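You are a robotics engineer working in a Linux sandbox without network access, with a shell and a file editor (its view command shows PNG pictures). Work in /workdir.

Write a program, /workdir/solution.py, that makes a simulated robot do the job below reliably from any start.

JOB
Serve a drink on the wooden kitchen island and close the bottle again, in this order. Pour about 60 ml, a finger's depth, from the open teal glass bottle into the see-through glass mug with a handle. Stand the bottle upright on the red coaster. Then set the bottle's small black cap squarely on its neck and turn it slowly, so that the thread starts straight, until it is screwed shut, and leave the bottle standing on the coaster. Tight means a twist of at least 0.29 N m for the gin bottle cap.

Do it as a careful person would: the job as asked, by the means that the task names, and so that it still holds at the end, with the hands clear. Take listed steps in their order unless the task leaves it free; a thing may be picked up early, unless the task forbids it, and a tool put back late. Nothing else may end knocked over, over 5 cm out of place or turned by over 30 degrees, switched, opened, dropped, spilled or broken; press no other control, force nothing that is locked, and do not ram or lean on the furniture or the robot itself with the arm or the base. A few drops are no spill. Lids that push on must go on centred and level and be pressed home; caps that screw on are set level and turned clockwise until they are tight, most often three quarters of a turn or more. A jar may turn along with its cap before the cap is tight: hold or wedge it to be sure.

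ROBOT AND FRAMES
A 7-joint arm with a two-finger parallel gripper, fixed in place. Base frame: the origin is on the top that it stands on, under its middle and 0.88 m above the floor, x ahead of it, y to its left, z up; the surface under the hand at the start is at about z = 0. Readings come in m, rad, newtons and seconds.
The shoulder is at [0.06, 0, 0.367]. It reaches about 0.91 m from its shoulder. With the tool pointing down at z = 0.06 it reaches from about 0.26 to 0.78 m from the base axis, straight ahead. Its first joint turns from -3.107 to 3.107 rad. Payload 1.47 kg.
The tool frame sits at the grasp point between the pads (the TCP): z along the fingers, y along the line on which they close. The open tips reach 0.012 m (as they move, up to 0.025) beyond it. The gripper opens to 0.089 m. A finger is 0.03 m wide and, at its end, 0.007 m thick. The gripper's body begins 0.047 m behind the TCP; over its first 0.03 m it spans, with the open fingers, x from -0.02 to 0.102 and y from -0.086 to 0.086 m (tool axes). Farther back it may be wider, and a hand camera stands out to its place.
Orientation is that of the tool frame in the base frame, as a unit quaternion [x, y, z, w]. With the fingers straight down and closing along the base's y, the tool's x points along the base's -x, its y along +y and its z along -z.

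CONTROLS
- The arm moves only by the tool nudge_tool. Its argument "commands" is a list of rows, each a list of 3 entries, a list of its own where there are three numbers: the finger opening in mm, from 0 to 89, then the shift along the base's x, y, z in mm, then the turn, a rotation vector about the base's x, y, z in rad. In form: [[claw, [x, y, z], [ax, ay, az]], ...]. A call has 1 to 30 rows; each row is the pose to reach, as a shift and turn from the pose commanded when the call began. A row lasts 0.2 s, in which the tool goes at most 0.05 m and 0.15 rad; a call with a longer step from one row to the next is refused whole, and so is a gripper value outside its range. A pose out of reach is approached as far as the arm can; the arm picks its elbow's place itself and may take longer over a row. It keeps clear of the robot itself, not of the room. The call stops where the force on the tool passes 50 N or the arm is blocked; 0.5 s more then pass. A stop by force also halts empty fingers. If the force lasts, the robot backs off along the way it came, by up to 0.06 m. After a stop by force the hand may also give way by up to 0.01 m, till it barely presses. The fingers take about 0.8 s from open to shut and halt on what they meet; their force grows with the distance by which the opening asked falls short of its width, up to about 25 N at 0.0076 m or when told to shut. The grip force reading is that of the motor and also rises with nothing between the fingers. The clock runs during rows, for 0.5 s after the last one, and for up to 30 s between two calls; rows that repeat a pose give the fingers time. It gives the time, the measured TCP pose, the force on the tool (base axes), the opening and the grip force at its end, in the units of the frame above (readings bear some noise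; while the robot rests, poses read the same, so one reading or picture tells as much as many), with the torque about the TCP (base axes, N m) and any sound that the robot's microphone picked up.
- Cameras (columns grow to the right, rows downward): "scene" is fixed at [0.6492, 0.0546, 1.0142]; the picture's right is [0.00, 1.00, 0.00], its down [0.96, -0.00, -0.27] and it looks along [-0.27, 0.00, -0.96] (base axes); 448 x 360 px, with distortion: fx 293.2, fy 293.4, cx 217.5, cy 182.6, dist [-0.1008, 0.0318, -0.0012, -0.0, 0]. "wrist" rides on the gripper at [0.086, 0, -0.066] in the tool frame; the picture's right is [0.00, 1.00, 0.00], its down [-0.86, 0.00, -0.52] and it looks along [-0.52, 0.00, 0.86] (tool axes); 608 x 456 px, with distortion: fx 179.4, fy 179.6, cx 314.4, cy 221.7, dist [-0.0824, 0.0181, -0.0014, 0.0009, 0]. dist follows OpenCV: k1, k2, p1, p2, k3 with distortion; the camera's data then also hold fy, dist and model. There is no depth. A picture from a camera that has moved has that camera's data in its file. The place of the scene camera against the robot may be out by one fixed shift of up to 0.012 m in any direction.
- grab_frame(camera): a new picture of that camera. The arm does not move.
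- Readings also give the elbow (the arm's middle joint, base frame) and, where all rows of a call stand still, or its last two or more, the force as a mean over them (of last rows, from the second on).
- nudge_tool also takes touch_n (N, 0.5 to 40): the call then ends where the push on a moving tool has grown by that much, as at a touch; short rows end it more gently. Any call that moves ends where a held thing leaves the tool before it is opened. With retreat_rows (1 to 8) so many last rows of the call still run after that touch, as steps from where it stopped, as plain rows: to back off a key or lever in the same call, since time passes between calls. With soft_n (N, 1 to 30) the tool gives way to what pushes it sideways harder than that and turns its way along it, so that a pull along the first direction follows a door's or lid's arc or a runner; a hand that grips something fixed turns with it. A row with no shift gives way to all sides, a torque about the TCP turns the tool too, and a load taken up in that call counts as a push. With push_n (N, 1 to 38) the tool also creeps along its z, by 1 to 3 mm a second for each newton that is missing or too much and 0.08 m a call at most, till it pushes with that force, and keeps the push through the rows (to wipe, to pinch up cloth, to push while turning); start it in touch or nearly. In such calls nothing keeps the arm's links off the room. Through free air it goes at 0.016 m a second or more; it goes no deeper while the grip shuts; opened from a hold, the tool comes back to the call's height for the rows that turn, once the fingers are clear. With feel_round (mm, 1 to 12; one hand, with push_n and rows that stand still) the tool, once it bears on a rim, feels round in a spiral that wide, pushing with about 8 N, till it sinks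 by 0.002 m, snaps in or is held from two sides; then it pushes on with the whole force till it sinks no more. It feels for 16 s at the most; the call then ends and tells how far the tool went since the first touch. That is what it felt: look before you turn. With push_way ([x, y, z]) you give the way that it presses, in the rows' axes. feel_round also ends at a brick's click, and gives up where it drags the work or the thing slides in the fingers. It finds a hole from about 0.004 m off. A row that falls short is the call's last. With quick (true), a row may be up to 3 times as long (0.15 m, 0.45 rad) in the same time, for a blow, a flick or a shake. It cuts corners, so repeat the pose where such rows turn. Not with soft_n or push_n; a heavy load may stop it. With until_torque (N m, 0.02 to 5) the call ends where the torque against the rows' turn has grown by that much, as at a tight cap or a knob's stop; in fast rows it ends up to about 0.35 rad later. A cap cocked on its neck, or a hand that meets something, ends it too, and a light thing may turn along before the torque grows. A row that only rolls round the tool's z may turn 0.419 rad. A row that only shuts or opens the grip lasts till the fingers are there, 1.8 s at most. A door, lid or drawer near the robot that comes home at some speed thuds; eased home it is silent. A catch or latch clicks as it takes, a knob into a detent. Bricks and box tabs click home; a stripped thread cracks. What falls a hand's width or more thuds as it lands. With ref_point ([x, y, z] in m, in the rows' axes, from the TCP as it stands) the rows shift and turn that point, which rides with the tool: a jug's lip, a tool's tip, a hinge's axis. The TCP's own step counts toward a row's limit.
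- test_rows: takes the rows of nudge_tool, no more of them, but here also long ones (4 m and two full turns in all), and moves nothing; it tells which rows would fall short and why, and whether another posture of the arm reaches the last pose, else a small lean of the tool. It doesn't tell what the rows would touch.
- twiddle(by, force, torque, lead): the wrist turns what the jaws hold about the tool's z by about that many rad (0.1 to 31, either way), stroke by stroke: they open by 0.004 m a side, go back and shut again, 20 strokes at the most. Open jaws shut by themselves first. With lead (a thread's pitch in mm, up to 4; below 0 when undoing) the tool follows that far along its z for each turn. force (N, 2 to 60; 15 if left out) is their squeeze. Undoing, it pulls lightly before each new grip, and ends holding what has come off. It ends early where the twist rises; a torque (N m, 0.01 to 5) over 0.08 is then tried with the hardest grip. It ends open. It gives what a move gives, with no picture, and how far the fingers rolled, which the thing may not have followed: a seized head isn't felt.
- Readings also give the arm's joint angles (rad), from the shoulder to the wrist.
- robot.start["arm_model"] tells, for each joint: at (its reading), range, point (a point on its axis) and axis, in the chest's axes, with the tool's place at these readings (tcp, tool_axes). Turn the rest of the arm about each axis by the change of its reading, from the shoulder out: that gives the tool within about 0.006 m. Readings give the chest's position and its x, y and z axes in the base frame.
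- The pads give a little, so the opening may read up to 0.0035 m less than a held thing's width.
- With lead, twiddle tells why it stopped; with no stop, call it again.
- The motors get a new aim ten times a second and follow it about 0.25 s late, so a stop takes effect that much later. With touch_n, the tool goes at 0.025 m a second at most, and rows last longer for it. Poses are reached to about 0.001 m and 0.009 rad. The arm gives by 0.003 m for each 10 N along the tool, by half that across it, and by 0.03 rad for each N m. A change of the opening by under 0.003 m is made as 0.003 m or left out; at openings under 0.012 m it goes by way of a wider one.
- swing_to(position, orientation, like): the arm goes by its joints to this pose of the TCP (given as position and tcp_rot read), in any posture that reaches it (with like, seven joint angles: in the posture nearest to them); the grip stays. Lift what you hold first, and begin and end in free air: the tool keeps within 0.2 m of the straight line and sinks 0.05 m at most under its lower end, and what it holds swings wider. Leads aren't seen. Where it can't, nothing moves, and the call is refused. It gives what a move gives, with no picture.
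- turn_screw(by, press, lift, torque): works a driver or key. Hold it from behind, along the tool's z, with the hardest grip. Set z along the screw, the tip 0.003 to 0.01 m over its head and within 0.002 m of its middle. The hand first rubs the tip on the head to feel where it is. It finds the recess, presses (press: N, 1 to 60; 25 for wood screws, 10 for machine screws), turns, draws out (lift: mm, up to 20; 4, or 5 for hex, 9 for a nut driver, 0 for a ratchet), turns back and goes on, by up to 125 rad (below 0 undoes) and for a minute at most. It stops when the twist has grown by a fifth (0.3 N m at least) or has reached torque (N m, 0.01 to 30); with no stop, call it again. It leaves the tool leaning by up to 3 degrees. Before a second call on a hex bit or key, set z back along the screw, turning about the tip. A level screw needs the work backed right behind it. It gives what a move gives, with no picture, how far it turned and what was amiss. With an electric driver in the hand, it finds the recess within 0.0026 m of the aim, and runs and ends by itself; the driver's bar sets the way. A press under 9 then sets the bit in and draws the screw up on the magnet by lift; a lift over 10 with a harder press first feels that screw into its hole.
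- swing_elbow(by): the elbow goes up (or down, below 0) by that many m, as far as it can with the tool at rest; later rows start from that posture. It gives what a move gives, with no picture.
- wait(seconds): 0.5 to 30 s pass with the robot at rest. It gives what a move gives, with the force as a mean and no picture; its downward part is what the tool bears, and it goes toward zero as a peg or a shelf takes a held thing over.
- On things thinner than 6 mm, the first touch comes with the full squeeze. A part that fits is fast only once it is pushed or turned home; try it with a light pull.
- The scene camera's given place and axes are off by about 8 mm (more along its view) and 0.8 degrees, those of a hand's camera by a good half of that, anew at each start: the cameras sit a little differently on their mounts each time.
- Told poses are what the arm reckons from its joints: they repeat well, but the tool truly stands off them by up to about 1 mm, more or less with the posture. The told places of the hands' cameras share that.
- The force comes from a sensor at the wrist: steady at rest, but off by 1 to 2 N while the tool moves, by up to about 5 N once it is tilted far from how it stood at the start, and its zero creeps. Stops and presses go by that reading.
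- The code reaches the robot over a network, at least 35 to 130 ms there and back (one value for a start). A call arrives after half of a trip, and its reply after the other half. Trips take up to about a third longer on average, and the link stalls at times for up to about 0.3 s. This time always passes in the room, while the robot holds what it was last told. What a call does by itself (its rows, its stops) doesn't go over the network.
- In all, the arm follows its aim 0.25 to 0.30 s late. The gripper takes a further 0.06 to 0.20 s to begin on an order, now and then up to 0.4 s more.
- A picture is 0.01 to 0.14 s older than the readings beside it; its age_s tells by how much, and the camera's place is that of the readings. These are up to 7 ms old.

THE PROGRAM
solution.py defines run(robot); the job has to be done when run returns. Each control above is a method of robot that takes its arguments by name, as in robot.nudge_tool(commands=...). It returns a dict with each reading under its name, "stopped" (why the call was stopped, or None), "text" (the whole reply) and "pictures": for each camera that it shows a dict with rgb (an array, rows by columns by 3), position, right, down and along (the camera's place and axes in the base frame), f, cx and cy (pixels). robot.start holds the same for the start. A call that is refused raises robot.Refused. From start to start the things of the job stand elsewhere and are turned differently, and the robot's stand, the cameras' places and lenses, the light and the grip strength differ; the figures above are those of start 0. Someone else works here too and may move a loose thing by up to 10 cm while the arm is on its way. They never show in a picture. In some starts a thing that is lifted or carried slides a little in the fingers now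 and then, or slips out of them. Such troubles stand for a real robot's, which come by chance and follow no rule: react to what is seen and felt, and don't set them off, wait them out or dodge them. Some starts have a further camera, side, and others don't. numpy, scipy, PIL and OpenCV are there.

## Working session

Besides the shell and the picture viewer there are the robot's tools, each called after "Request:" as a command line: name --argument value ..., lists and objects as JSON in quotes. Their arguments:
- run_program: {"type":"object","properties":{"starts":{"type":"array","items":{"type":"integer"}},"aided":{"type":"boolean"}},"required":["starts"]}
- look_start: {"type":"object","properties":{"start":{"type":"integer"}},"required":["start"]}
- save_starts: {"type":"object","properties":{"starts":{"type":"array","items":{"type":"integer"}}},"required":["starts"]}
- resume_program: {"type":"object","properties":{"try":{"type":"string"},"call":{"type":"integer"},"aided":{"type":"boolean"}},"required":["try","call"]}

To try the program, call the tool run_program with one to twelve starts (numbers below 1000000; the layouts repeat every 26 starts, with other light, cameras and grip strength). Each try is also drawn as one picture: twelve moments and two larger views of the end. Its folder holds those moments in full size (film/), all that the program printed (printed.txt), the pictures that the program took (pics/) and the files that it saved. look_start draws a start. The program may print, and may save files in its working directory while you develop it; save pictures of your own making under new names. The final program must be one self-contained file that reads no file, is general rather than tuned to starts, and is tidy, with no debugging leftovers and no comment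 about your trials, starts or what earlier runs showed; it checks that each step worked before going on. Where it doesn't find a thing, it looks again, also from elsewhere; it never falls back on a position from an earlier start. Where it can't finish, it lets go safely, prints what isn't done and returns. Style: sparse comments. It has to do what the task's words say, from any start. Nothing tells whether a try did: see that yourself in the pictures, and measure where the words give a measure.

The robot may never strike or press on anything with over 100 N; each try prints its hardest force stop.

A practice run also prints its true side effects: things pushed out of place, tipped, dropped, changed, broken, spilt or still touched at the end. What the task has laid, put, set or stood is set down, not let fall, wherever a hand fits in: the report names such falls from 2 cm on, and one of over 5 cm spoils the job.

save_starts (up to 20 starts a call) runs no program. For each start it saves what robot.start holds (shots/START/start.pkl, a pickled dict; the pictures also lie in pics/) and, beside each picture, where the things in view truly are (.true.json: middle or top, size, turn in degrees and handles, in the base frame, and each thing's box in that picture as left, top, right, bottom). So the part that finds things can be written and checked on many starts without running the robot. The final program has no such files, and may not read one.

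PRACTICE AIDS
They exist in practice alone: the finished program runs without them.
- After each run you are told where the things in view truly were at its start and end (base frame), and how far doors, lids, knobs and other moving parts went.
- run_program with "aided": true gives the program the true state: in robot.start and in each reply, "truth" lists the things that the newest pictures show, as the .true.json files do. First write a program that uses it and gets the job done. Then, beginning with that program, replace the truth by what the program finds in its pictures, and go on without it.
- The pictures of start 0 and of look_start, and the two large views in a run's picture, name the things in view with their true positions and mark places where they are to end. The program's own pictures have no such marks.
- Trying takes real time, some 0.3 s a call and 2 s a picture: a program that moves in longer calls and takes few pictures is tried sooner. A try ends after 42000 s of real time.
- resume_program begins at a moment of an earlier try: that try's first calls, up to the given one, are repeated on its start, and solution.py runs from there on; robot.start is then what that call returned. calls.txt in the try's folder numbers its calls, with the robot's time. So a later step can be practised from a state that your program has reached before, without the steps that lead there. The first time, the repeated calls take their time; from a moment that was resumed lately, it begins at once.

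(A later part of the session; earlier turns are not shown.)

```bash
cd /workdir && f(){ sed 's/ T \[[^]]*\]//; s/ fit .*//' | cut -c1-230; }; for s in 32 43; do echo "#### $s"; grep -m1 -A34 '== take_cap' runs/019_start$s/printed.txt | f; done
```

```text
#### 32
== take_cap
 #43 nudge 58.6 [0.441, 0.2311, 0.3606] F [0.0, 0.2, 3.5] w 0.0888 g 0.0 q [1.05, 0.69, -0.04, 1.52, -0.96, 2.19, 2.4]  
  > take_cap cap [0.7213 0.0332] 0.77 [0.77] err [1.3 3.2] 0.0s
 #45 swing 62.3 [0.6618, 0.03, 0.3603] F [-0.1, 0.0, 0.2] w 0.0888 g 0.1 q [0.03, 0.45, 0.03, 1.34, -0.02, 1.35, 0.01]  
 #46 nudge 63.5 [0.721, 0.0338, 0.309] F [-0.1, 0.0, -0.5] w 0.0888 g 0.1 q [0.04, 0.73, 0.02, 1.04, -0.01, 1.37, 0.01]  
  > take_cap cap [0.7193 0.0324] 0.72 [0.72] err [-0.7  2.4] 0.0s
 #48 nudge 66.2 [0.7187, 0.0319, 0.0905] F [-0.1, 0.2, -0.2] w 0.0888 g 0.1 q [0.04, 0.95, 0.02, 1.31, -0.02, 0.88, 0.0]  
  > take_cap cap [0.7201 0.0304] 0.62 [0.62] err [0.1 0.4] 0.0s
 #50 nudge 67.3 [0.723, 0.0303, 0.0586] F [0.4, 0.2, 1.3] w 0.0888 g 0.3 q [0.03, 1.03, 0.02, 1.26, -0.02, 0.85, 0.0]  
 #51 nudge 68.3 [0.7181, 0.0299, 0.0516] F [0.0, 0.0, 0.2] w 0.0888 g 0.0 q [0.04, 1.03, 0.01, 1.28, -0.02, 0.83, 0.01]  
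 #52 nudge 69.1 [0.7194, 0.0309, 0.0551] F [-0.2, -0.2, 0.2] w 0.0888 g 0.1 q [0.03, 1.02, 0.02, 1.28, -0.02, 0.83, 0.0]  
 #53 nudge 71.4 [0.7202, 0.0302, 0.026] F [-0.2, 0.2, 0.3] w 0.0888 g 0.1 q [0.04, 1.1, 0.01, 1.24, -0.02, 0.81, 0.01]  
  > g cap [0.72   0.0304] 0.55 [0.6] err [0.  0.4] 0.0s
 #55 nudge 73.6 [0.7201, 0.0302, 0.0261] F [-0.17, 0.07, 0.28] w 0.0341 g 27.4 q [0.04, 1.1, 0.01, 1.24, -0.02, 0.81, 0.01]  
 #56 nudge 75.3 [0.7211, 0.0311, 0.0463] F [0.1, -0.2, 0.0] w 0.0341 g 27.5 q [0.04, 1.05, 0.02, 1.26, -0.02, 0.83, 0.0]  K[0.721, 0.031, 0.032] y0.0 t0 in[0, 0, 14] 
 #57 nudge 78.0 [0.7212, 0.0307, 0.3111] F [0.0, -0.3, -0.1] w 0.0139 g 1.7 q [0.04, 0.73, 0.02, 1.04, -0.01, 1.37, 0.01]  K[0.685, 0.015, 0.021] y-102.0 t106 stopped in row 9: the held thing left the tool; the commanded pose is 
Trouble: the arm fell short of a move
== let_go
 #58 nudge 80.3 [0.7211, 0.0309, 0.3114] F [0.01, -0.14, 0.05] w 0.0888 g 0.1 q [0.04, 0.73, 0.02, 1.04, -0.01, 1.37, 0.01]  K[0.655, 0.008, 0.012] y-131.0 t180 
 #59 nudge 81.3 [0.7213, 0.0309, 0.3598] F [-0.1, 0.0, -0.1] w 0.0888 g 0.0 q [0.04, 0.76, 0.02, 0.84, -0.01, 1.53, 0.0]  
== survey
 #60 swing 84.7 [0.4002, 0.2316, 0.4004] F [-0.8, -0.1, 2.1] w 0.0888 g 0.1 q [0.81, 0.04, 0.22, 1.94, -0.74, 1.7, 2.24]  
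 #62 swing 86.6 [0.6203, 0.2317, 0.3998] F [-0.9, -0.1, 2.3] w 0.0888 g 0.0 q [0.7, 0.55, 0.01, 1.28, -0.87, 1.59, 1.93]  
  > survey bottle [0.4713 0.0679] 0.60 [0.49 0.59 0.71] err [2.3 1.9] 0.4s
  > survey cap [0.6578 0.0091] 0.85 [0.88 0.87 0.81] err [2.8 1.1] 0.3s
  > survey mug [0.2232 0.1051] 0.45 [0.18 0.57 0.61] err [6.1 3. ] 0.3s
== take_cap
  > take_cap cap [0.6578 0.0111] 0.84 [0.84] err [2.8 3.1] 0.0s
 #66 swing 91.4 [0.5977, 0.0099, 0.3598] F [-0.2, 0.0, 0.0] w 0.0888 g 0.1 q [-0.04, 0.21, 0.07, 1.69, -0.02, 1.25, -0.24]  
 #67 nudge 92.5 [0.659, 0.0107, 0.3123] F [-0.1, -0.1, 1.1] w 0.0888 g 0.0 q [0.02, 0.45, 0.0, 1.48, -0.0, 1.21, -0.25]  
  > take_cap cap [0.654  0.0099] 0.82 [0.82] err [-1.   1.9] 0.0s
 #69 nudge 95.0 [0.654, 0.0102, 0.0882] F [0.3, -0.3, 0.1] w 0.0888 g 0.0 q [0.01, 0.74, 0.0, 1.7, -0.0, 0.7, -0.24]  
  > take_cap cap [0.6552 0.0079] 0.65 [0.65] err [ 0.2 -0.1] 0.0s
 #71 nudge 96.9 [0.6542, 0.008, 0.0554] F [-0.4, -0.1, -0.1] w 0.0888 g 0.0 q [0.01, 0.82, 0.0, 1.67, -0.0, 0.65, -0.25]  
 #72 nudge 99.9 [0.6548, 0.0082, 0.0251] F [-0.4, -0.3, -0.3] w 0.0888 g 0.2 q [0.01, 0.89, 0.0, 1.65, -0.01, 0.61, -0.25]  
#### 43
== take_cap
 #44 nudge 56.5 [0.465, 0.1308, 0.3602] F [-0.4, 0.3, 0.3] w 0.0888 g 0.0 q [0.83, 0.8, -0.18, 1.33, -0.76, 2.33, 2.4]  
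  > take_cap cap [0.7209 0.0279] 0.72 [0.72] err [ 0.9 -2.1] 0.0s
 #46 swing 60.3 [0.661, 0.0255, 0.3596] F [0.1, -0.1, -0.1] w 0.0888 g 0.1 q [0.02, 0.45, 0.03, 1.34, -0.01, 1.35, 0.01]  
 #47 nudge 62.2 [0.7207, 0.0278, 0.3115] F [0.0, -0.1, 0.3] w 0.0888 g 0.1 q [0.03, 0.73, 0.03, 1.05, -0.02, 1.37, 0.0]  
  > take_cap cap [0.7197 0.0301] 0.65 [0.65] err [-0.3  0.1] 0.0s
 #49 nudge 65.0 [0.7195, 0.03, 0.089] F [-0.5, 0.1, -0.3] w 0.0888 g 0.2 q [0.03, 0.96, 0.02, 1.3, -0.02, 0.89, 0.01]  
  > take_cap cap [0.7207 0.0301] 0.62 [0.62] err [0.7 0.1] 0.0s
 #51 nudge 66.3 [0.7203, 0.0303, 0.0548] F [-0.5, 0.1, -0.5] w 0.0888 g 0.1 q [0.04, 1.03, 0.02, 1.28, -0.03, 0.83, 0.01]  
 #52 nudge 69.4 [0.7218, 0.0301, 0.0259] F [0.2, 0.0, 0.1] w 0.0888 g 0.1 q [0.04, 1.1, 0.02, 1.23, -0.02, 0.81, 0.02]  
  > g cap [0.7199 0.0304] 0.55 [0.6] err [-0.1  0.4] 0.0s
 #54 nudge 71.9 [0.721, 0.0304, 0.0261] F [-0.01, 0.09, 0.5] w 0.034 g 27.7 q [0.04, 1.1, 0.02, 1.24, -0.02, 0.81, 0.02]  K[0.72, 0.03, 0.013] y0.0 t0 in[-1, 0, 13] 
 #55 nudge 73.6 [0.7215, 0.0304, 0.0461] F [-0.6, 0.1, 0.0] w 0.034 g 27.5 q [0.04, 1.05, 0.02, 1.25, -0.02, 0.83, 0.02]  K[0.72, 0.03, 0.032] y0.0 t0 in[-2, 0, 14] 
 #56 nudge 75.1 [0.7203, 0.03, 0.1666] F [-0.2, 0.0, -0.1] w 0.0 g 13.8 q [0.02, 0.84, 0.03, 1.28, -0.01, 1.03, 0.0]  K[0.738, 0.035, 0.012] y-19.0 t0 stopped in row 5: the held thing left the tool; the commanded pose is 
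Trouble: the arm fell short of a move
== let_go
 #57 nudge 77.0 [0.7201, 0.0301, 0.1666] F [-0.07, -0.01, 0.16] w 0.0884 g 0.0 q [0.02, 0.83, 0.03, 1.28, -0.01, 1.03, 0.0]  
 #58 nudge 78.7 [0.7195, 0.0301, 0.3601] F [0.3, 0.5, 0.2] w 0.0884 g 0.0 q [0.03, 0.76, 0.03, 0.85, -0.01, 1.53, 0.0]  
== survey
 #59 swing 82.2 [0.3996, 0.2316, 0.4007] F [-0.2, 0.1, 0.7] w 0.0884 g 0.0 q [0.82, 0.04, 0.21, 1.94, -0.74, 1.7, 2.24]  
 #61 swing 84.8 [0.6192, 0.233, 0.3999] F [-0.4, 0.2, 0.3] w 0.0888 g 0.1 q [0.7, 0.55, 0.01, 1.28, -0.87, 1.59, 1.93]  
  > survey bottle [ 0.4086 -0.0318] 0.53 [0.5  0.46 0.62] err [-0.4 -3.8] 0.4s
  > survey cap [0.739 0.034] 0.81 [0.89 0.81 0.73] err [ 1. -1.] 0.2s
  > survey mug [0.2647 0.0399] 0.74 [0.84 0.5  0.88] err [1.9 0.1] 0.3s
== take_cap
  > take_cap cap [0.7398 0.0332] 0.73 [0.73] err [ 1.8 -1.8] 0.0s
 #65 swing 89.5 [0.6793, 0.0311, 0.36] F [0.0, 0.0, 0.0] w 0.0888 g 0.1 q [0.02, 0.34, 0.03, 1.56, -0.01, 1.04, 0.0]  
 #66 nudge 91.4 [0.7398, 0.0327, 0.3109] F [0.1, -0.3, 0.2] w 0.0888 g 0.1 q [0.03, 0.6, 0.03, 1.31, -0.02, 1.03, 0.0]  
  > take_cap cap [0.7386 0.0354] 0.64 [0.64] err [0.6 0.4] 0.0s
 #68 nudge 94.8 [0.7389, 0.0349, 0.0888] F [0.1, -0.2, -0.1] w 0.0884 g 0.0 q [0.04, 0.9, 0.01, 1.48, -0.02, 0.56, 0.02]  
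  > take_cap cap [0.7386 0.0354] 0.61 [0.61] err [0.6 0.4] 0.0s
 #70 nudge 96.8 [0.7394, 0.036, 0.0556] F [-0.3, 0.1, 0.4] w 0.0888 g 0.0 q [0.04, 0.97, 0.02, 1.44, -0.03, 0.52, 0.02]  
 #71 nudge 99.9 [0.7379, 0.0351, 0.0269] F [0.0, -0.2, 0.4] w 0.0884 g 0.1 q [0.04, 1.04, 0.02, 1.42, -0.03, 0.48, 0.02]  
  > g cap [0.7378 0.0359] 0.54 [0.59] err [-0.2  0.9] 0.0s
 #73 nudge 102.0 [0.7381, 0.0351, 0.0274] F [0.17, 0.04, 0.76] w 0.034 g 27.9 q [0.04, 1.04, 0.02, 1.42, -0.03, 0.48, 0.02]  
```

```bash
cd /workdir && ls && cat build.sh && wc -l src/*.py && cat src/a_geo.py src/b_arm.py
```

```text
base.py
build.sh
cal.pkl
cam.py
data.py
kin.py
load.py
mont.py
old
pics
runs
shots
solution.py
src
start0
t_b.py
t_c.py
t_cal.py
t_diag.py
t_edge.py
t_find.py
t_fing.py
t_h.py
t_h2.py
t_m.py
t_n.py
t_noise.py
t_p2.py
t_p3.py
t_plan.py
t_prof.py
t_shape.py
t_slide.py
t_tint.py
t_z.py
view
# usage: sh build.sh final | sh build.sh STOP_AT SKIP
cat src/a_geo.py src/b_arm.py src/c_view.py src/d_shapes.py src/e_eyes.py src/f_job.py > solution.py
if [ "$1" != final ]; then printf '\n_STOP_AT,_SKIP="%s",%s\n' "$1" "${2:-0}" >> solution.py; cat src/z_log.py >> solution.py; fi
python3 -c "import ast;ast.parse(open('solution.py').read())"
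   57 src/a_geo.py
  163 src/b_arm.py
   89 src/c_view.py
   47 src/d_shapes.py
   58 src/e_eyes.py
  481 src/f_job.py
   65 src/z_log.py
  960 total
"""Pour a drink into the mug, stand the bottle on the coaster and screw its cap on."""
import copy

import cv2
import numpy as np
from scipy.spatial.transform import Rotation

UP = np.array([0.0, 0.0, 1.0])
ALL_ROUND = np.arange(32) * np.pi / 16

# Shapes, as (radius, height) from the foot upwards.
BOTTLE = [(0.0394, 0.005), (0.0394, 0.168), (0.0143, 0.2095)]
MUG = [(0.038, 0.0), (0.038, 0.1)]
CAP = [(0.0175, 0.0), (0.0175, 0.024)]
NECK_RADIUS, NECK_TOP, RING_Z = 0.0135, 0.243, 0.217
COASTER_Z = 0.006


class Failed(Exception):
    pass


def rot(vector):
    return Rotation.from_rotvec(vector).as_matrix()


def rotvec(matrix):
    return Rotation.from_matrix(matrix).as_rotvec()


def level(angle):
    return np.stack([np.cos(angle), np.sin(angle), 0.0 * angle], -1)


def at(xy, z):
    return np.array([xy[0], xy[1], z])


def bearing(xy):
    return np.arctan2(xy[1], xy[0] - 0.06)


def leaning(yaw, lean):
    """Tool axes: fingers down, tipped by lean towards yaw, the camera on that side."""
    z = np.sin(lean) * level(yaw) - np.cos(lean) * UP
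    x = np.cos(lean) * level(yaw) + np.sin(lean) * UP
    return np.c_[x, np.cross(z, x), z]


def sideways(yaw, roll=0.0):
    """Tool axes: fingers level along yaw, the camera on top, then rolled to the left."""
    return leaning(yaw, np.pi / 2) @ rot([0, 0, -roll])


def grid(centre, half, step):
    span = np.arange(-half, half + step / 2, step)
    return np.stack(np.meshgrid(span, span), -1).reshape(-1, 2) + np.asarray(centre)[:2]

# Balls (x, y, z, radius) that cover the hand and a held bottle, in the tool frame.
HAND_BALLS = np.array([
    [0, 0, -0.25, 0.06], [0, 0, -0.20, 0.055], [0, 0, -0.16, 0.05], [0, 0, -0.12, 0.045],
    [0, 0.04, -0.085, 0.04], [0, -0.04, -0.085, 0.04], [0, 0.06, -0.04, 0.025],
    [0, -0.06, -0.04, 0.025], [0.075, 0, -0.07, 0.035]])
BOTTLE_BALLS = np.array([[x, 0, 0, 0.047] for x in (-0.10, -0.06, -0.02, 0.02)])


class Arm:
    """The robot's readings and moves, and a model of its joints for planning."""

    def __init__(self, robot):
        self.robot = robot
        self.reading = robot.start
        self.claw = 89
        model = robot.start["arm_model"]
        chest = np.array(robot.start["chest position"])
        self.zero = np.array(model["at"])
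        self.range = np.array(model["range"])
        self.pivots = np.array(model["point"]) + chest
        self.hinges = np.array(model["axis"]) / np.linalg.norm(model["axis"], axis=1)[:, None]
        self.tool = np.array(model["tcp"]) + chest, rot(rotvec(np.array(model["tool_axes"]).T))

    position = property(lambda self: np.array(self.reading["position"]))
    axes = property(lambda self: Rotation.from_quat(self.reading["tcp_rot"]).as_matrix())
    joints = property(lambda self: np.array(self.reading["joint angles"]))
    width = property(lambda self: self.reading["gripper_width"])
    force = property(lambda self: np.array(self.reading["wrist_force"]))
    torque = property(lambda self: np.array(self.reading["wrist_torque"]))

    def chain(self, joints):
        turns = rot(self.hinges * (joints - self.zero)[:, None])
        axes, shift, pivots, hinges = np.eye(3), np.zeros(3), [], []
        for turn, pivot, hinge in zip(turns, self.pivots, self.hinges):
            pivots.append(axes @ pivot + shift)
            hinges.append(axes @ hinge)
            shift = shift + axes @ (pivot - turn @ pivot)
            axes = axes @ turn
        return axes @ self.tool[0] + shift, axes @ self.tool[1], np.array(pivots), np.array(hinges)

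    def solve(self, position, axes, seed):
        """Joint angles near seed that reach the pose with room to spare, or None."""
        joints, (low, high) = np.array(seed, float), (self.range + [0.06, -0.06]).T
        for _ in range(40):
            tcp, now, pivots, hinges = self.chain(joints)
            error = np.r_[position - tcp, 0.3 * rotvec(axes @ now.T)]
            if np.linalg.norm(error) < 5e-4:
                return joints if np.linalg.norm(pivots[4] - pivots[1]) < 0.635 else None
            jacobian = np.vstack([np.cross(hinges, tcp - pivots).T, 0.3 * hinges.T])
            for _ in range(2):
                step = jacobian.T @ np.linalg.solve(jacobian @ jacobian.T + 1e-4 * np.eye(6), error)
                jacobian[:, (joints >= high) & (step > 0) | (joints <= low) & (step < 0)] = 0
            joints = np.clip(joints + step * min(1, 0.3 / np.abs(step).max()), low, high)
        return None

    def posture(self, position, axes):
        """Joint angles with the elbow up and the wrist above the line of the fingers."""
        heading = bearing(position - 0.25 * axes[:, 2])
        if axes[2, 2] > -0.4:
            aside = (heading - np.arctan2(axes[1, 2], axes[0, 2]) + 1) % (2 * np.pi) - 1
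            roll = np.arctan2(axes[2, 1], axes[2, 0])
            seed = [heading, 0.9, 0, 1.6, 0.9 * (aside - np.pi), 0.8 + 0.5 * aside, 2.8 - roll]
        else:
            spin = (heading - np.arctan2(axes[1, 0], axes[0, 0]) + np.pi) % (2 * np.pi) - np.pi
            seed = [bearing(position), 0.1, 0, 1.9, 0, 1.0, spin]
        return self.solve(position, axes, seed)

    def balls(self, joints, with_bottle):
        tcp, axes, pivots, hinges = self.chain(joints)
        held = np.vstack([HAND_BALLS, BOTTLE_BALLS]) if with_bottle else HAND_BALLS
        forearm = pivots[4] - np.outer(np.linspace(0, 0.32, 9), hinges[4])
        return np.vstack([tcp + held[:, :3] @ axes.T, forearm]), np.r_[held[:, 3], 0.07, [0.055] * 8]

    def nudge(self, steps, **options):
        """Runs (shift, turn) rows; tells whether the call was stopped."""
        rows = [[self.claw, (1000 * np.asarray(shift, float)).tolist(), np.asarray(turn, float).tolist()]
                for shift, turn in steps]
        self.reading = self.robot.nudge_tool(commands=rows, **options)
        return bool(self.reading["stopped"])

    def follow(self, poses, pace=0.04, turn=0.14, **options):
        """Goes through the poses; tells whether it was stopped on the way."""
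        path, (last, last_axes) = [], (self.position, self.axes)
        for position, axes in poses:
            shift, twist = position - last, rotvec(axes @ last_axes.T)
            count = int(max(np.linalg.norm(shift) / pace, np.linalg.norm(twist) / turn)) + 1
            path += [(last + shift * k / count, rot(twist * k / count) @ last_axes) for k in range(1, count + 1)]
            last, last_axes = position, axes
        origin, size = (self.position, self.axes), min(30, int(2.9 / turn))
        for first in range(0, len(path), size):
            part = path[first:first + size]
            if self.nudge([(p - origin[0], rotvec(a @ origin[1].T)) for p, a in part], **options):
                return True
            origin = part[-1]
        return False

    def travel(self, poses, **speeds):
        if self.follow(poses, **speeds) or np.linalg.norm(self.position - poses[-1][0]) > 0.015:
            raise Failed("the arm fell short of a move")

    def move(self, position, axes=None, **speeds):
        self.travel([(position, self.axes if axes is None else axes)], **speeds)

    def settle(self, position, axes, within=0.0008):
        self.move(position, axes)
        for _ in range(3):
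            if np.linalg.norm(self.position - position) > within:
                self.move(position, axes)

    def feel(self, position, axes, force, pace=0.004):
        """Goes slowly to the pose; tells whether it touched something first."""
        return self.follow([(position, axes)], pace=pace, touch_n=force)

    def spin_to(self, angle):
        """Turns the last joint to this angle."""
        by = angle - self.joints[6]
        count = int(abs(by) / 0.35) + 1
        self.nudge([((0, 0, 0), self.axes[:, 2] * by * k / count) for k in range(1, count + 1)])

    def swing(self, position, axes):
        joints = self.posture(position, axes)
        if joints is None:
            raise Failed("a pose is out of reach")
        self.reading = self.robot.swing_to(position=position.tolist(), like=joints.tolist(),
                                           orientation=Rotation.from_matrix(axes).as_quat().tolist())
        if np.linalg.norm(self.position - position) > 0.015:
            raise Failed("the arm fell short of a swing")

    def grip(self, opening):
        self.claw = opening
        self.nudge([((0, 0, 0), (0, 0, 0))] * 2)

    def weigh(self, seconds=0.5):
        """The time and the weight that the tool bears."""
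        self.reading = self.robot.wait(seconds=seconds)
        return self.reading["time_s"], -self.reading["mean force"][2]


class Room:
    """The island's edge, and what the arm has to keep clear of."""

    def __init__(self, yaw, offset):
        self.yaw, self.offset = yaw, offset
        self.along, self.out = level(yaw), level(yaw + np.pi / 2)

    def point(self, ahead, inset, z=0.0):
        return np.multiply.outer(ahead, self.along) + np.multiply.outer(self.offset - inset, self.out) + z * UP

    def inset(self, points):
        return self.offset - points[..., :2] @ self.out[:2]

    def clearance(self, centres, radii, posts):
        """The least gap to upright posts (xy, radius, height), the robot's stand and the kitchen things."""
        z, inset = centres[:, 2], self.inset(centres)
        gaps = [np.linalg.norm(np.maximum(centres - [0.14, 0.23, 0.11], 0), axis=1)]
        for start, height in ((0.0, 0.0), (0.26, 0.14), (0.40, 0.42)):
            gaps.append(np.hypot(np.maximum(start - inset, 0), np.maximum(z - height, 0)))
        for xy, radius, height in [*posts, ((0.03, 0), 0.11, 0.45), ((-0.1, 0.18), 0.04, 1.0)]:
            aside = np.linalg.norm(centres[:, :2] - xy, axis=1) - radius
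            gaps.append(np.hypot(np.maximum(aside, 0), np.maximum(z - height, 0)))
        return (np.array(gaps) - radii).min()
```

```bash
cd /workdir && cat src/c_view.py src/d_shapes.py src/e_eyes.py
```

```text
class View:
    """A picture, as the logarithm of its colours, with its camera."""

    def __init__(self, data):
        self.log = np.log(cv2.GaussianBlur(data["rgb"].astype(np.float32), (0, 0), 0.6) + 12)
        self.axes = np.array([data["right"], data["down"], data["along"]], float).T
        self.position = np.array(data["position"], float)
        self.focal = np.array([data["f"], data.get("fy", data["f"])])
        self.centre = np.array([data["cx"], data["cy"]])
        self.dist = data.get("dist", np.zeros(5))

    def placed(self, position, axes):
        view = copy.copy(self)
        view.position, view.axes = position, axes
        return view

    def pixels(self, points):
        local = (points - self.position) @ self.axes
        x, y = np.moveaxis(np.clip(local[..., :2] / np.maximum(local[..., 2:], 1e-6), -4, 4), -1, 0)
        k1, k2, p1, p2, k3 = self.dist
        r = x * x + y * y
        gain = 1 + r * (k1 + r * (k2 + r * k3))
        bent = [x * gain + 2 * p1 * x * y + p2 * (r + 2 * x * x), y * gain + 2 * p2 * x * y + p1 * (r + 2 * y * y)]
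        return np.stack(bent, -1) * self.focal + self.centre

    def colours(self, points):
        u, v = np.moveaxis(self.pixels(points).astype(np.float32), -1, 0)
        return cv2.remap(self.log, u, v, cv2.INTER_LINEAR, borderValue=(np.nan,) * 3)

    def sides(self, points, normals, gap):
        """The colours just inside and just outside an outline."""
        pixel = np.linalg.norm(points - self.position, axis=-1, keepdims=True) / self.focal[0]
        offset = np.maximum(gap, 1.2 * pixel) * normals / np.linalg.norm(normals, axis=-1, keepdims=True)
        return self.colours(points - offset), self.colours(points + offset)

    def rim(self, feet, radius, height, angles):
        """Points of level circles, and their outward normals across the line of sight."""
        radial = level(angles)
        points = feet[:, None] + np.expand_dims(radius, -1) * radial + np.expand_dims(height, -1) * UP
        sight = points - self.position
        lift = -np.sign(sight[..., 2:]) * np.sum(radial * sight, -1, keepdims=True)
        return points, radial * np.abs(sight[..., 2:]) + lift * UP

    def outline(self, feet, profile):
        """Points and normals on the silhouettes of round things, and which of them show."""
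        towards = self.position - feet
        facing = np.arctan2(towards[:, 1:2], towards[:, :1])
        distance = np.hypot(towards[:, 1:2], towards[:, :1])
        share = np.linspace(0.06, 0.94, 8)
        parts, before = [], 0 * facing
        for (r0, z0), (r1, z1) in zip(profile, profile[1:]):
            slope = (r1 - r0) / (z1 - z0)
            grazing = np.arccos(np.clip((r0 + slope * (towards[:, 2:] - z0)) / distance, -1, 1))
            for side in (-1, 1):
                flank = self.rim(feet, r0 + (r1 - r0) * share, z0 + (z1 - z0) * share, facing + side * grazing)[0]
                normals = level(facing + side * grazing + 0 * share) - slope * UP
                parts.append((flank, normals, np.repeat(np.sin(grazing) > 0.05, 8, 1)))
                arc = self.rim(feet, r0, z0, facing + side * (before + (grazing - before) * share))
                parts.append((*arc, np.repeat(grazing - before > 0.05, 8, 1)))
            before = grazing
        top = self.rim(feet, *profile[-1], facing + np.pi + (np.pi - before) * np.linspace(-0.95, 0.95, 16))
        parts.append((*top, np.repeat(before < 3, 16, 1)))
        return [np.concatenate(part, 1) for part in zip(*parts)]


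def search(score, centre, half, step, finest):
    """The parameters near centre at which score(candidates, step) is highest, from coarse to fine."""
    centre, half = np.array(centre, float), np.array(half, float) * np.ones(len(centre))
    while True:
        spans = [step * np.arange(-count, count + 1) for count in np.round(half / step)]
        candidates = centre + np.stack(np.meshgrid(*spans), -1).reshape(-1, len(centre))
        values = np.concatenate([score(candidates[k:k + 4000], step) for k in range(0, len(candidates), 4000)])
        centre = candidates[values.argmax()]
        if step <= finest:
            return centre, values.max()
        half, step = np.minimum(half, 2 * step), step / 2.5


def finger_edges():
    """Points on the outline of the open fingers and their outward normals, in the tool frame."""
    edges = [((-0.015, 0.0444, -0.014), (-0.015, 0.0444, 0.009), (0, -1, 0), 8),
             ((-0.012, 0.0444, 0.012), (0.011, 0.0444, 0.012), (0, -1, 0), 8),
             ((0.015, 0.0464, 0.012), (0.015, 0.0504, 0.012), (0.8, 0, 0.6), 5),
             ((0.015, 0.0516, 0.010), (0.015, 0.0516, 0.001), (0, 1, 0), 6)]
    points = np.vstack([np.linspace(start, end, count) for start, end, _, count in edges])
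    normals = np.vstack([[normal] * count for _, _, normal, count in edges])
    return np.vstack([points, points * [1, -1, 1]]), np.vstack([normals, normals * [1, -1, 1]])


def soft_mean(values, weights=None):
    return np.average(np.nan_to_num(np.tanh(values)), -1, weights)


def outline_step(view, feet, profile, gap):
    points, normals, shown = view.outline(feet, profile)
    inside, outside = view.sides(points, normals, gap)
    return inside - outside, shown


def bottle_score(view, feet, gap):
    step, shown = outline_step(view, feet, BOTTLE, gap)
    return soft_mean(step @ [-4, 4, 0], shown)


def mug_score(view, feet, gap):
    step, shown = outline_step(view, feet, MUG, gap)
    return soft_mean(step @ [-1.5, -1.5, -1.5] - 6 * np.abs(step @ [1, -1, 0]), shown)


def cap_score(view, feet, gap):
    step, shown = outline_step(view, feet, CAP, gap)
    return soft_mean(step @ [-1.2, 0, 0], shown)


def coaster_score(view, feet, gap):
    inside, outside = (view.colours(view.rim(feet, radius, COASTER_Z, ALL_ROUND)[0])
                       for radius in (0.044 - gap, 0.064 + gap))
    return soft_mean((inside - outside) @ [3, -3, 0])


def neck_score(view, feet, gap):
    """The inner edge of the dark ring round the neck, seen from above."""
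    inside, outside = view.sides(*view.rim(feet, NECK_RADIUS, RING_Z + 0.001, ALL_ROUND), gap)
    return soft_mean((inside - outside) @ [1, 1, 0])


def ring_score(view, feet, gap):
    """The same ring as a dark band, seen from close by."""
    points, normals = view.rim(feet, 0.015, RING_Z, ALL_ROUND)
    band, around = view.sides(points, normals, 0.0012 - gap), view.sides(points, normals, 0.0012 + gap)
    return sum(soft_mean(1.5 * (light - dark)[..., 1]) for dark, light in zip(band, around)) / 2


SCORES = {"coaster": coaster_score, "bottle": bottle_score, "cap": cap_score, "mug": mug_score}


class Eyes:
    """The cameras. The open fingers tell where the wrist camera truly sits on its mount."""

    def __init__(self, arm):
        self.arm = arm
        view = View(arm.robot.start["pictures"]["wrist"])
        self.mount, self.mount_axes = arm.axes.T @ (view.position - arm.position), arm.axes.T @ view.axes
        self.wrist_shift, self.scene_shift, self.finger_fit = np.zeros(3), np.zeros(3), -1

    def grab(self, camera):
        return View(self.arm.robot.grab_frame(camera=camera)["pictures"][camera])

    def calibrate(self, view):
        points, normals = finger_edges()

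        def score(shifts, gap):
            inside, outside = view.sides(points - (shifts @ view.axes.T)[:, None], normals, gap)
            return soft_mean((outside - inside) @ [1.5, 0, -0.75])

        shift, fit = search(score, [0, 0, 0.012], [0.014, 0.014, 0.024], 0.002, 0.0002)
        if fit > self.finger_fit:
            self.wrist_shift, self.finger_fit = view.axes @ shift, fit

    def wrist(self, pose=None):
        """A new picture of the wrist camera, with the tool where it is or at the pose given."""
        view = self.grab("wrist")
        if self.arm.width > 0.088:
            self.calibrate(view.placed(self.mount, self.mount_axes))
        position, axes = pose or (self.arm.position, self.arm.axes)
        return view.placed(position + axes @ (self.mount + self.wrist_shift), axes @ self.mount_axes)

    def scene(self):
        view = self.grab("scene")
        return view.placed(view.position + self.scene_shift, view.axes)

    def island(self):
        """The island's edge, where its yellow wood meets the floor."""
        yaws, offsets = (a.ravel() for a in np.meshgrid(np.arange(-1.2, 1.2, 0.025), np.arange(0, 0.36, 0.008)))
        out = level(yaws + np.pi / 2)[:, None]
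        edges = level(yaws)[:, None] * np.linspace(0.25, 0.9, 20)[:, None] + out * offsets[:, None, None]
        steps = [view.colours(edges - gap * out) - view.colours(edges + gap * out)
                 for view in (self.wrist(), self.scene()) for gap in (0.01, 0.03)]
        best = np.nan_to_num(np.clip(np.array(steps) @ [0, 1, -1], -0.2, 0.2)).mean((0, 2)).argmax()
        return Room(yaws[best], offsets[best])

    def held_ring(self, expected):
        """Where the neck ring of the held bottle is, in the tool frame."""
        axes = sideways(0.0)
        view, foot = self.wrist((np.zeros(3), axes)), axes @ expected - RING_Z * UP

        def score(feet, gap):
            doubt = 15 * np.linalg.norm(feet - foot, axis=1)
            return 2 * bottle_score(view, feet, gap) + ring_score(view, feet, gap) - doubt

        foot = search(score, foot - 0.018 * UP, [0.018, 0.002, 0.02], 0.002, 0.0004)[0]
        return axes.T @ (foot + RING_Z * UP) * [1, 0, 1]
```

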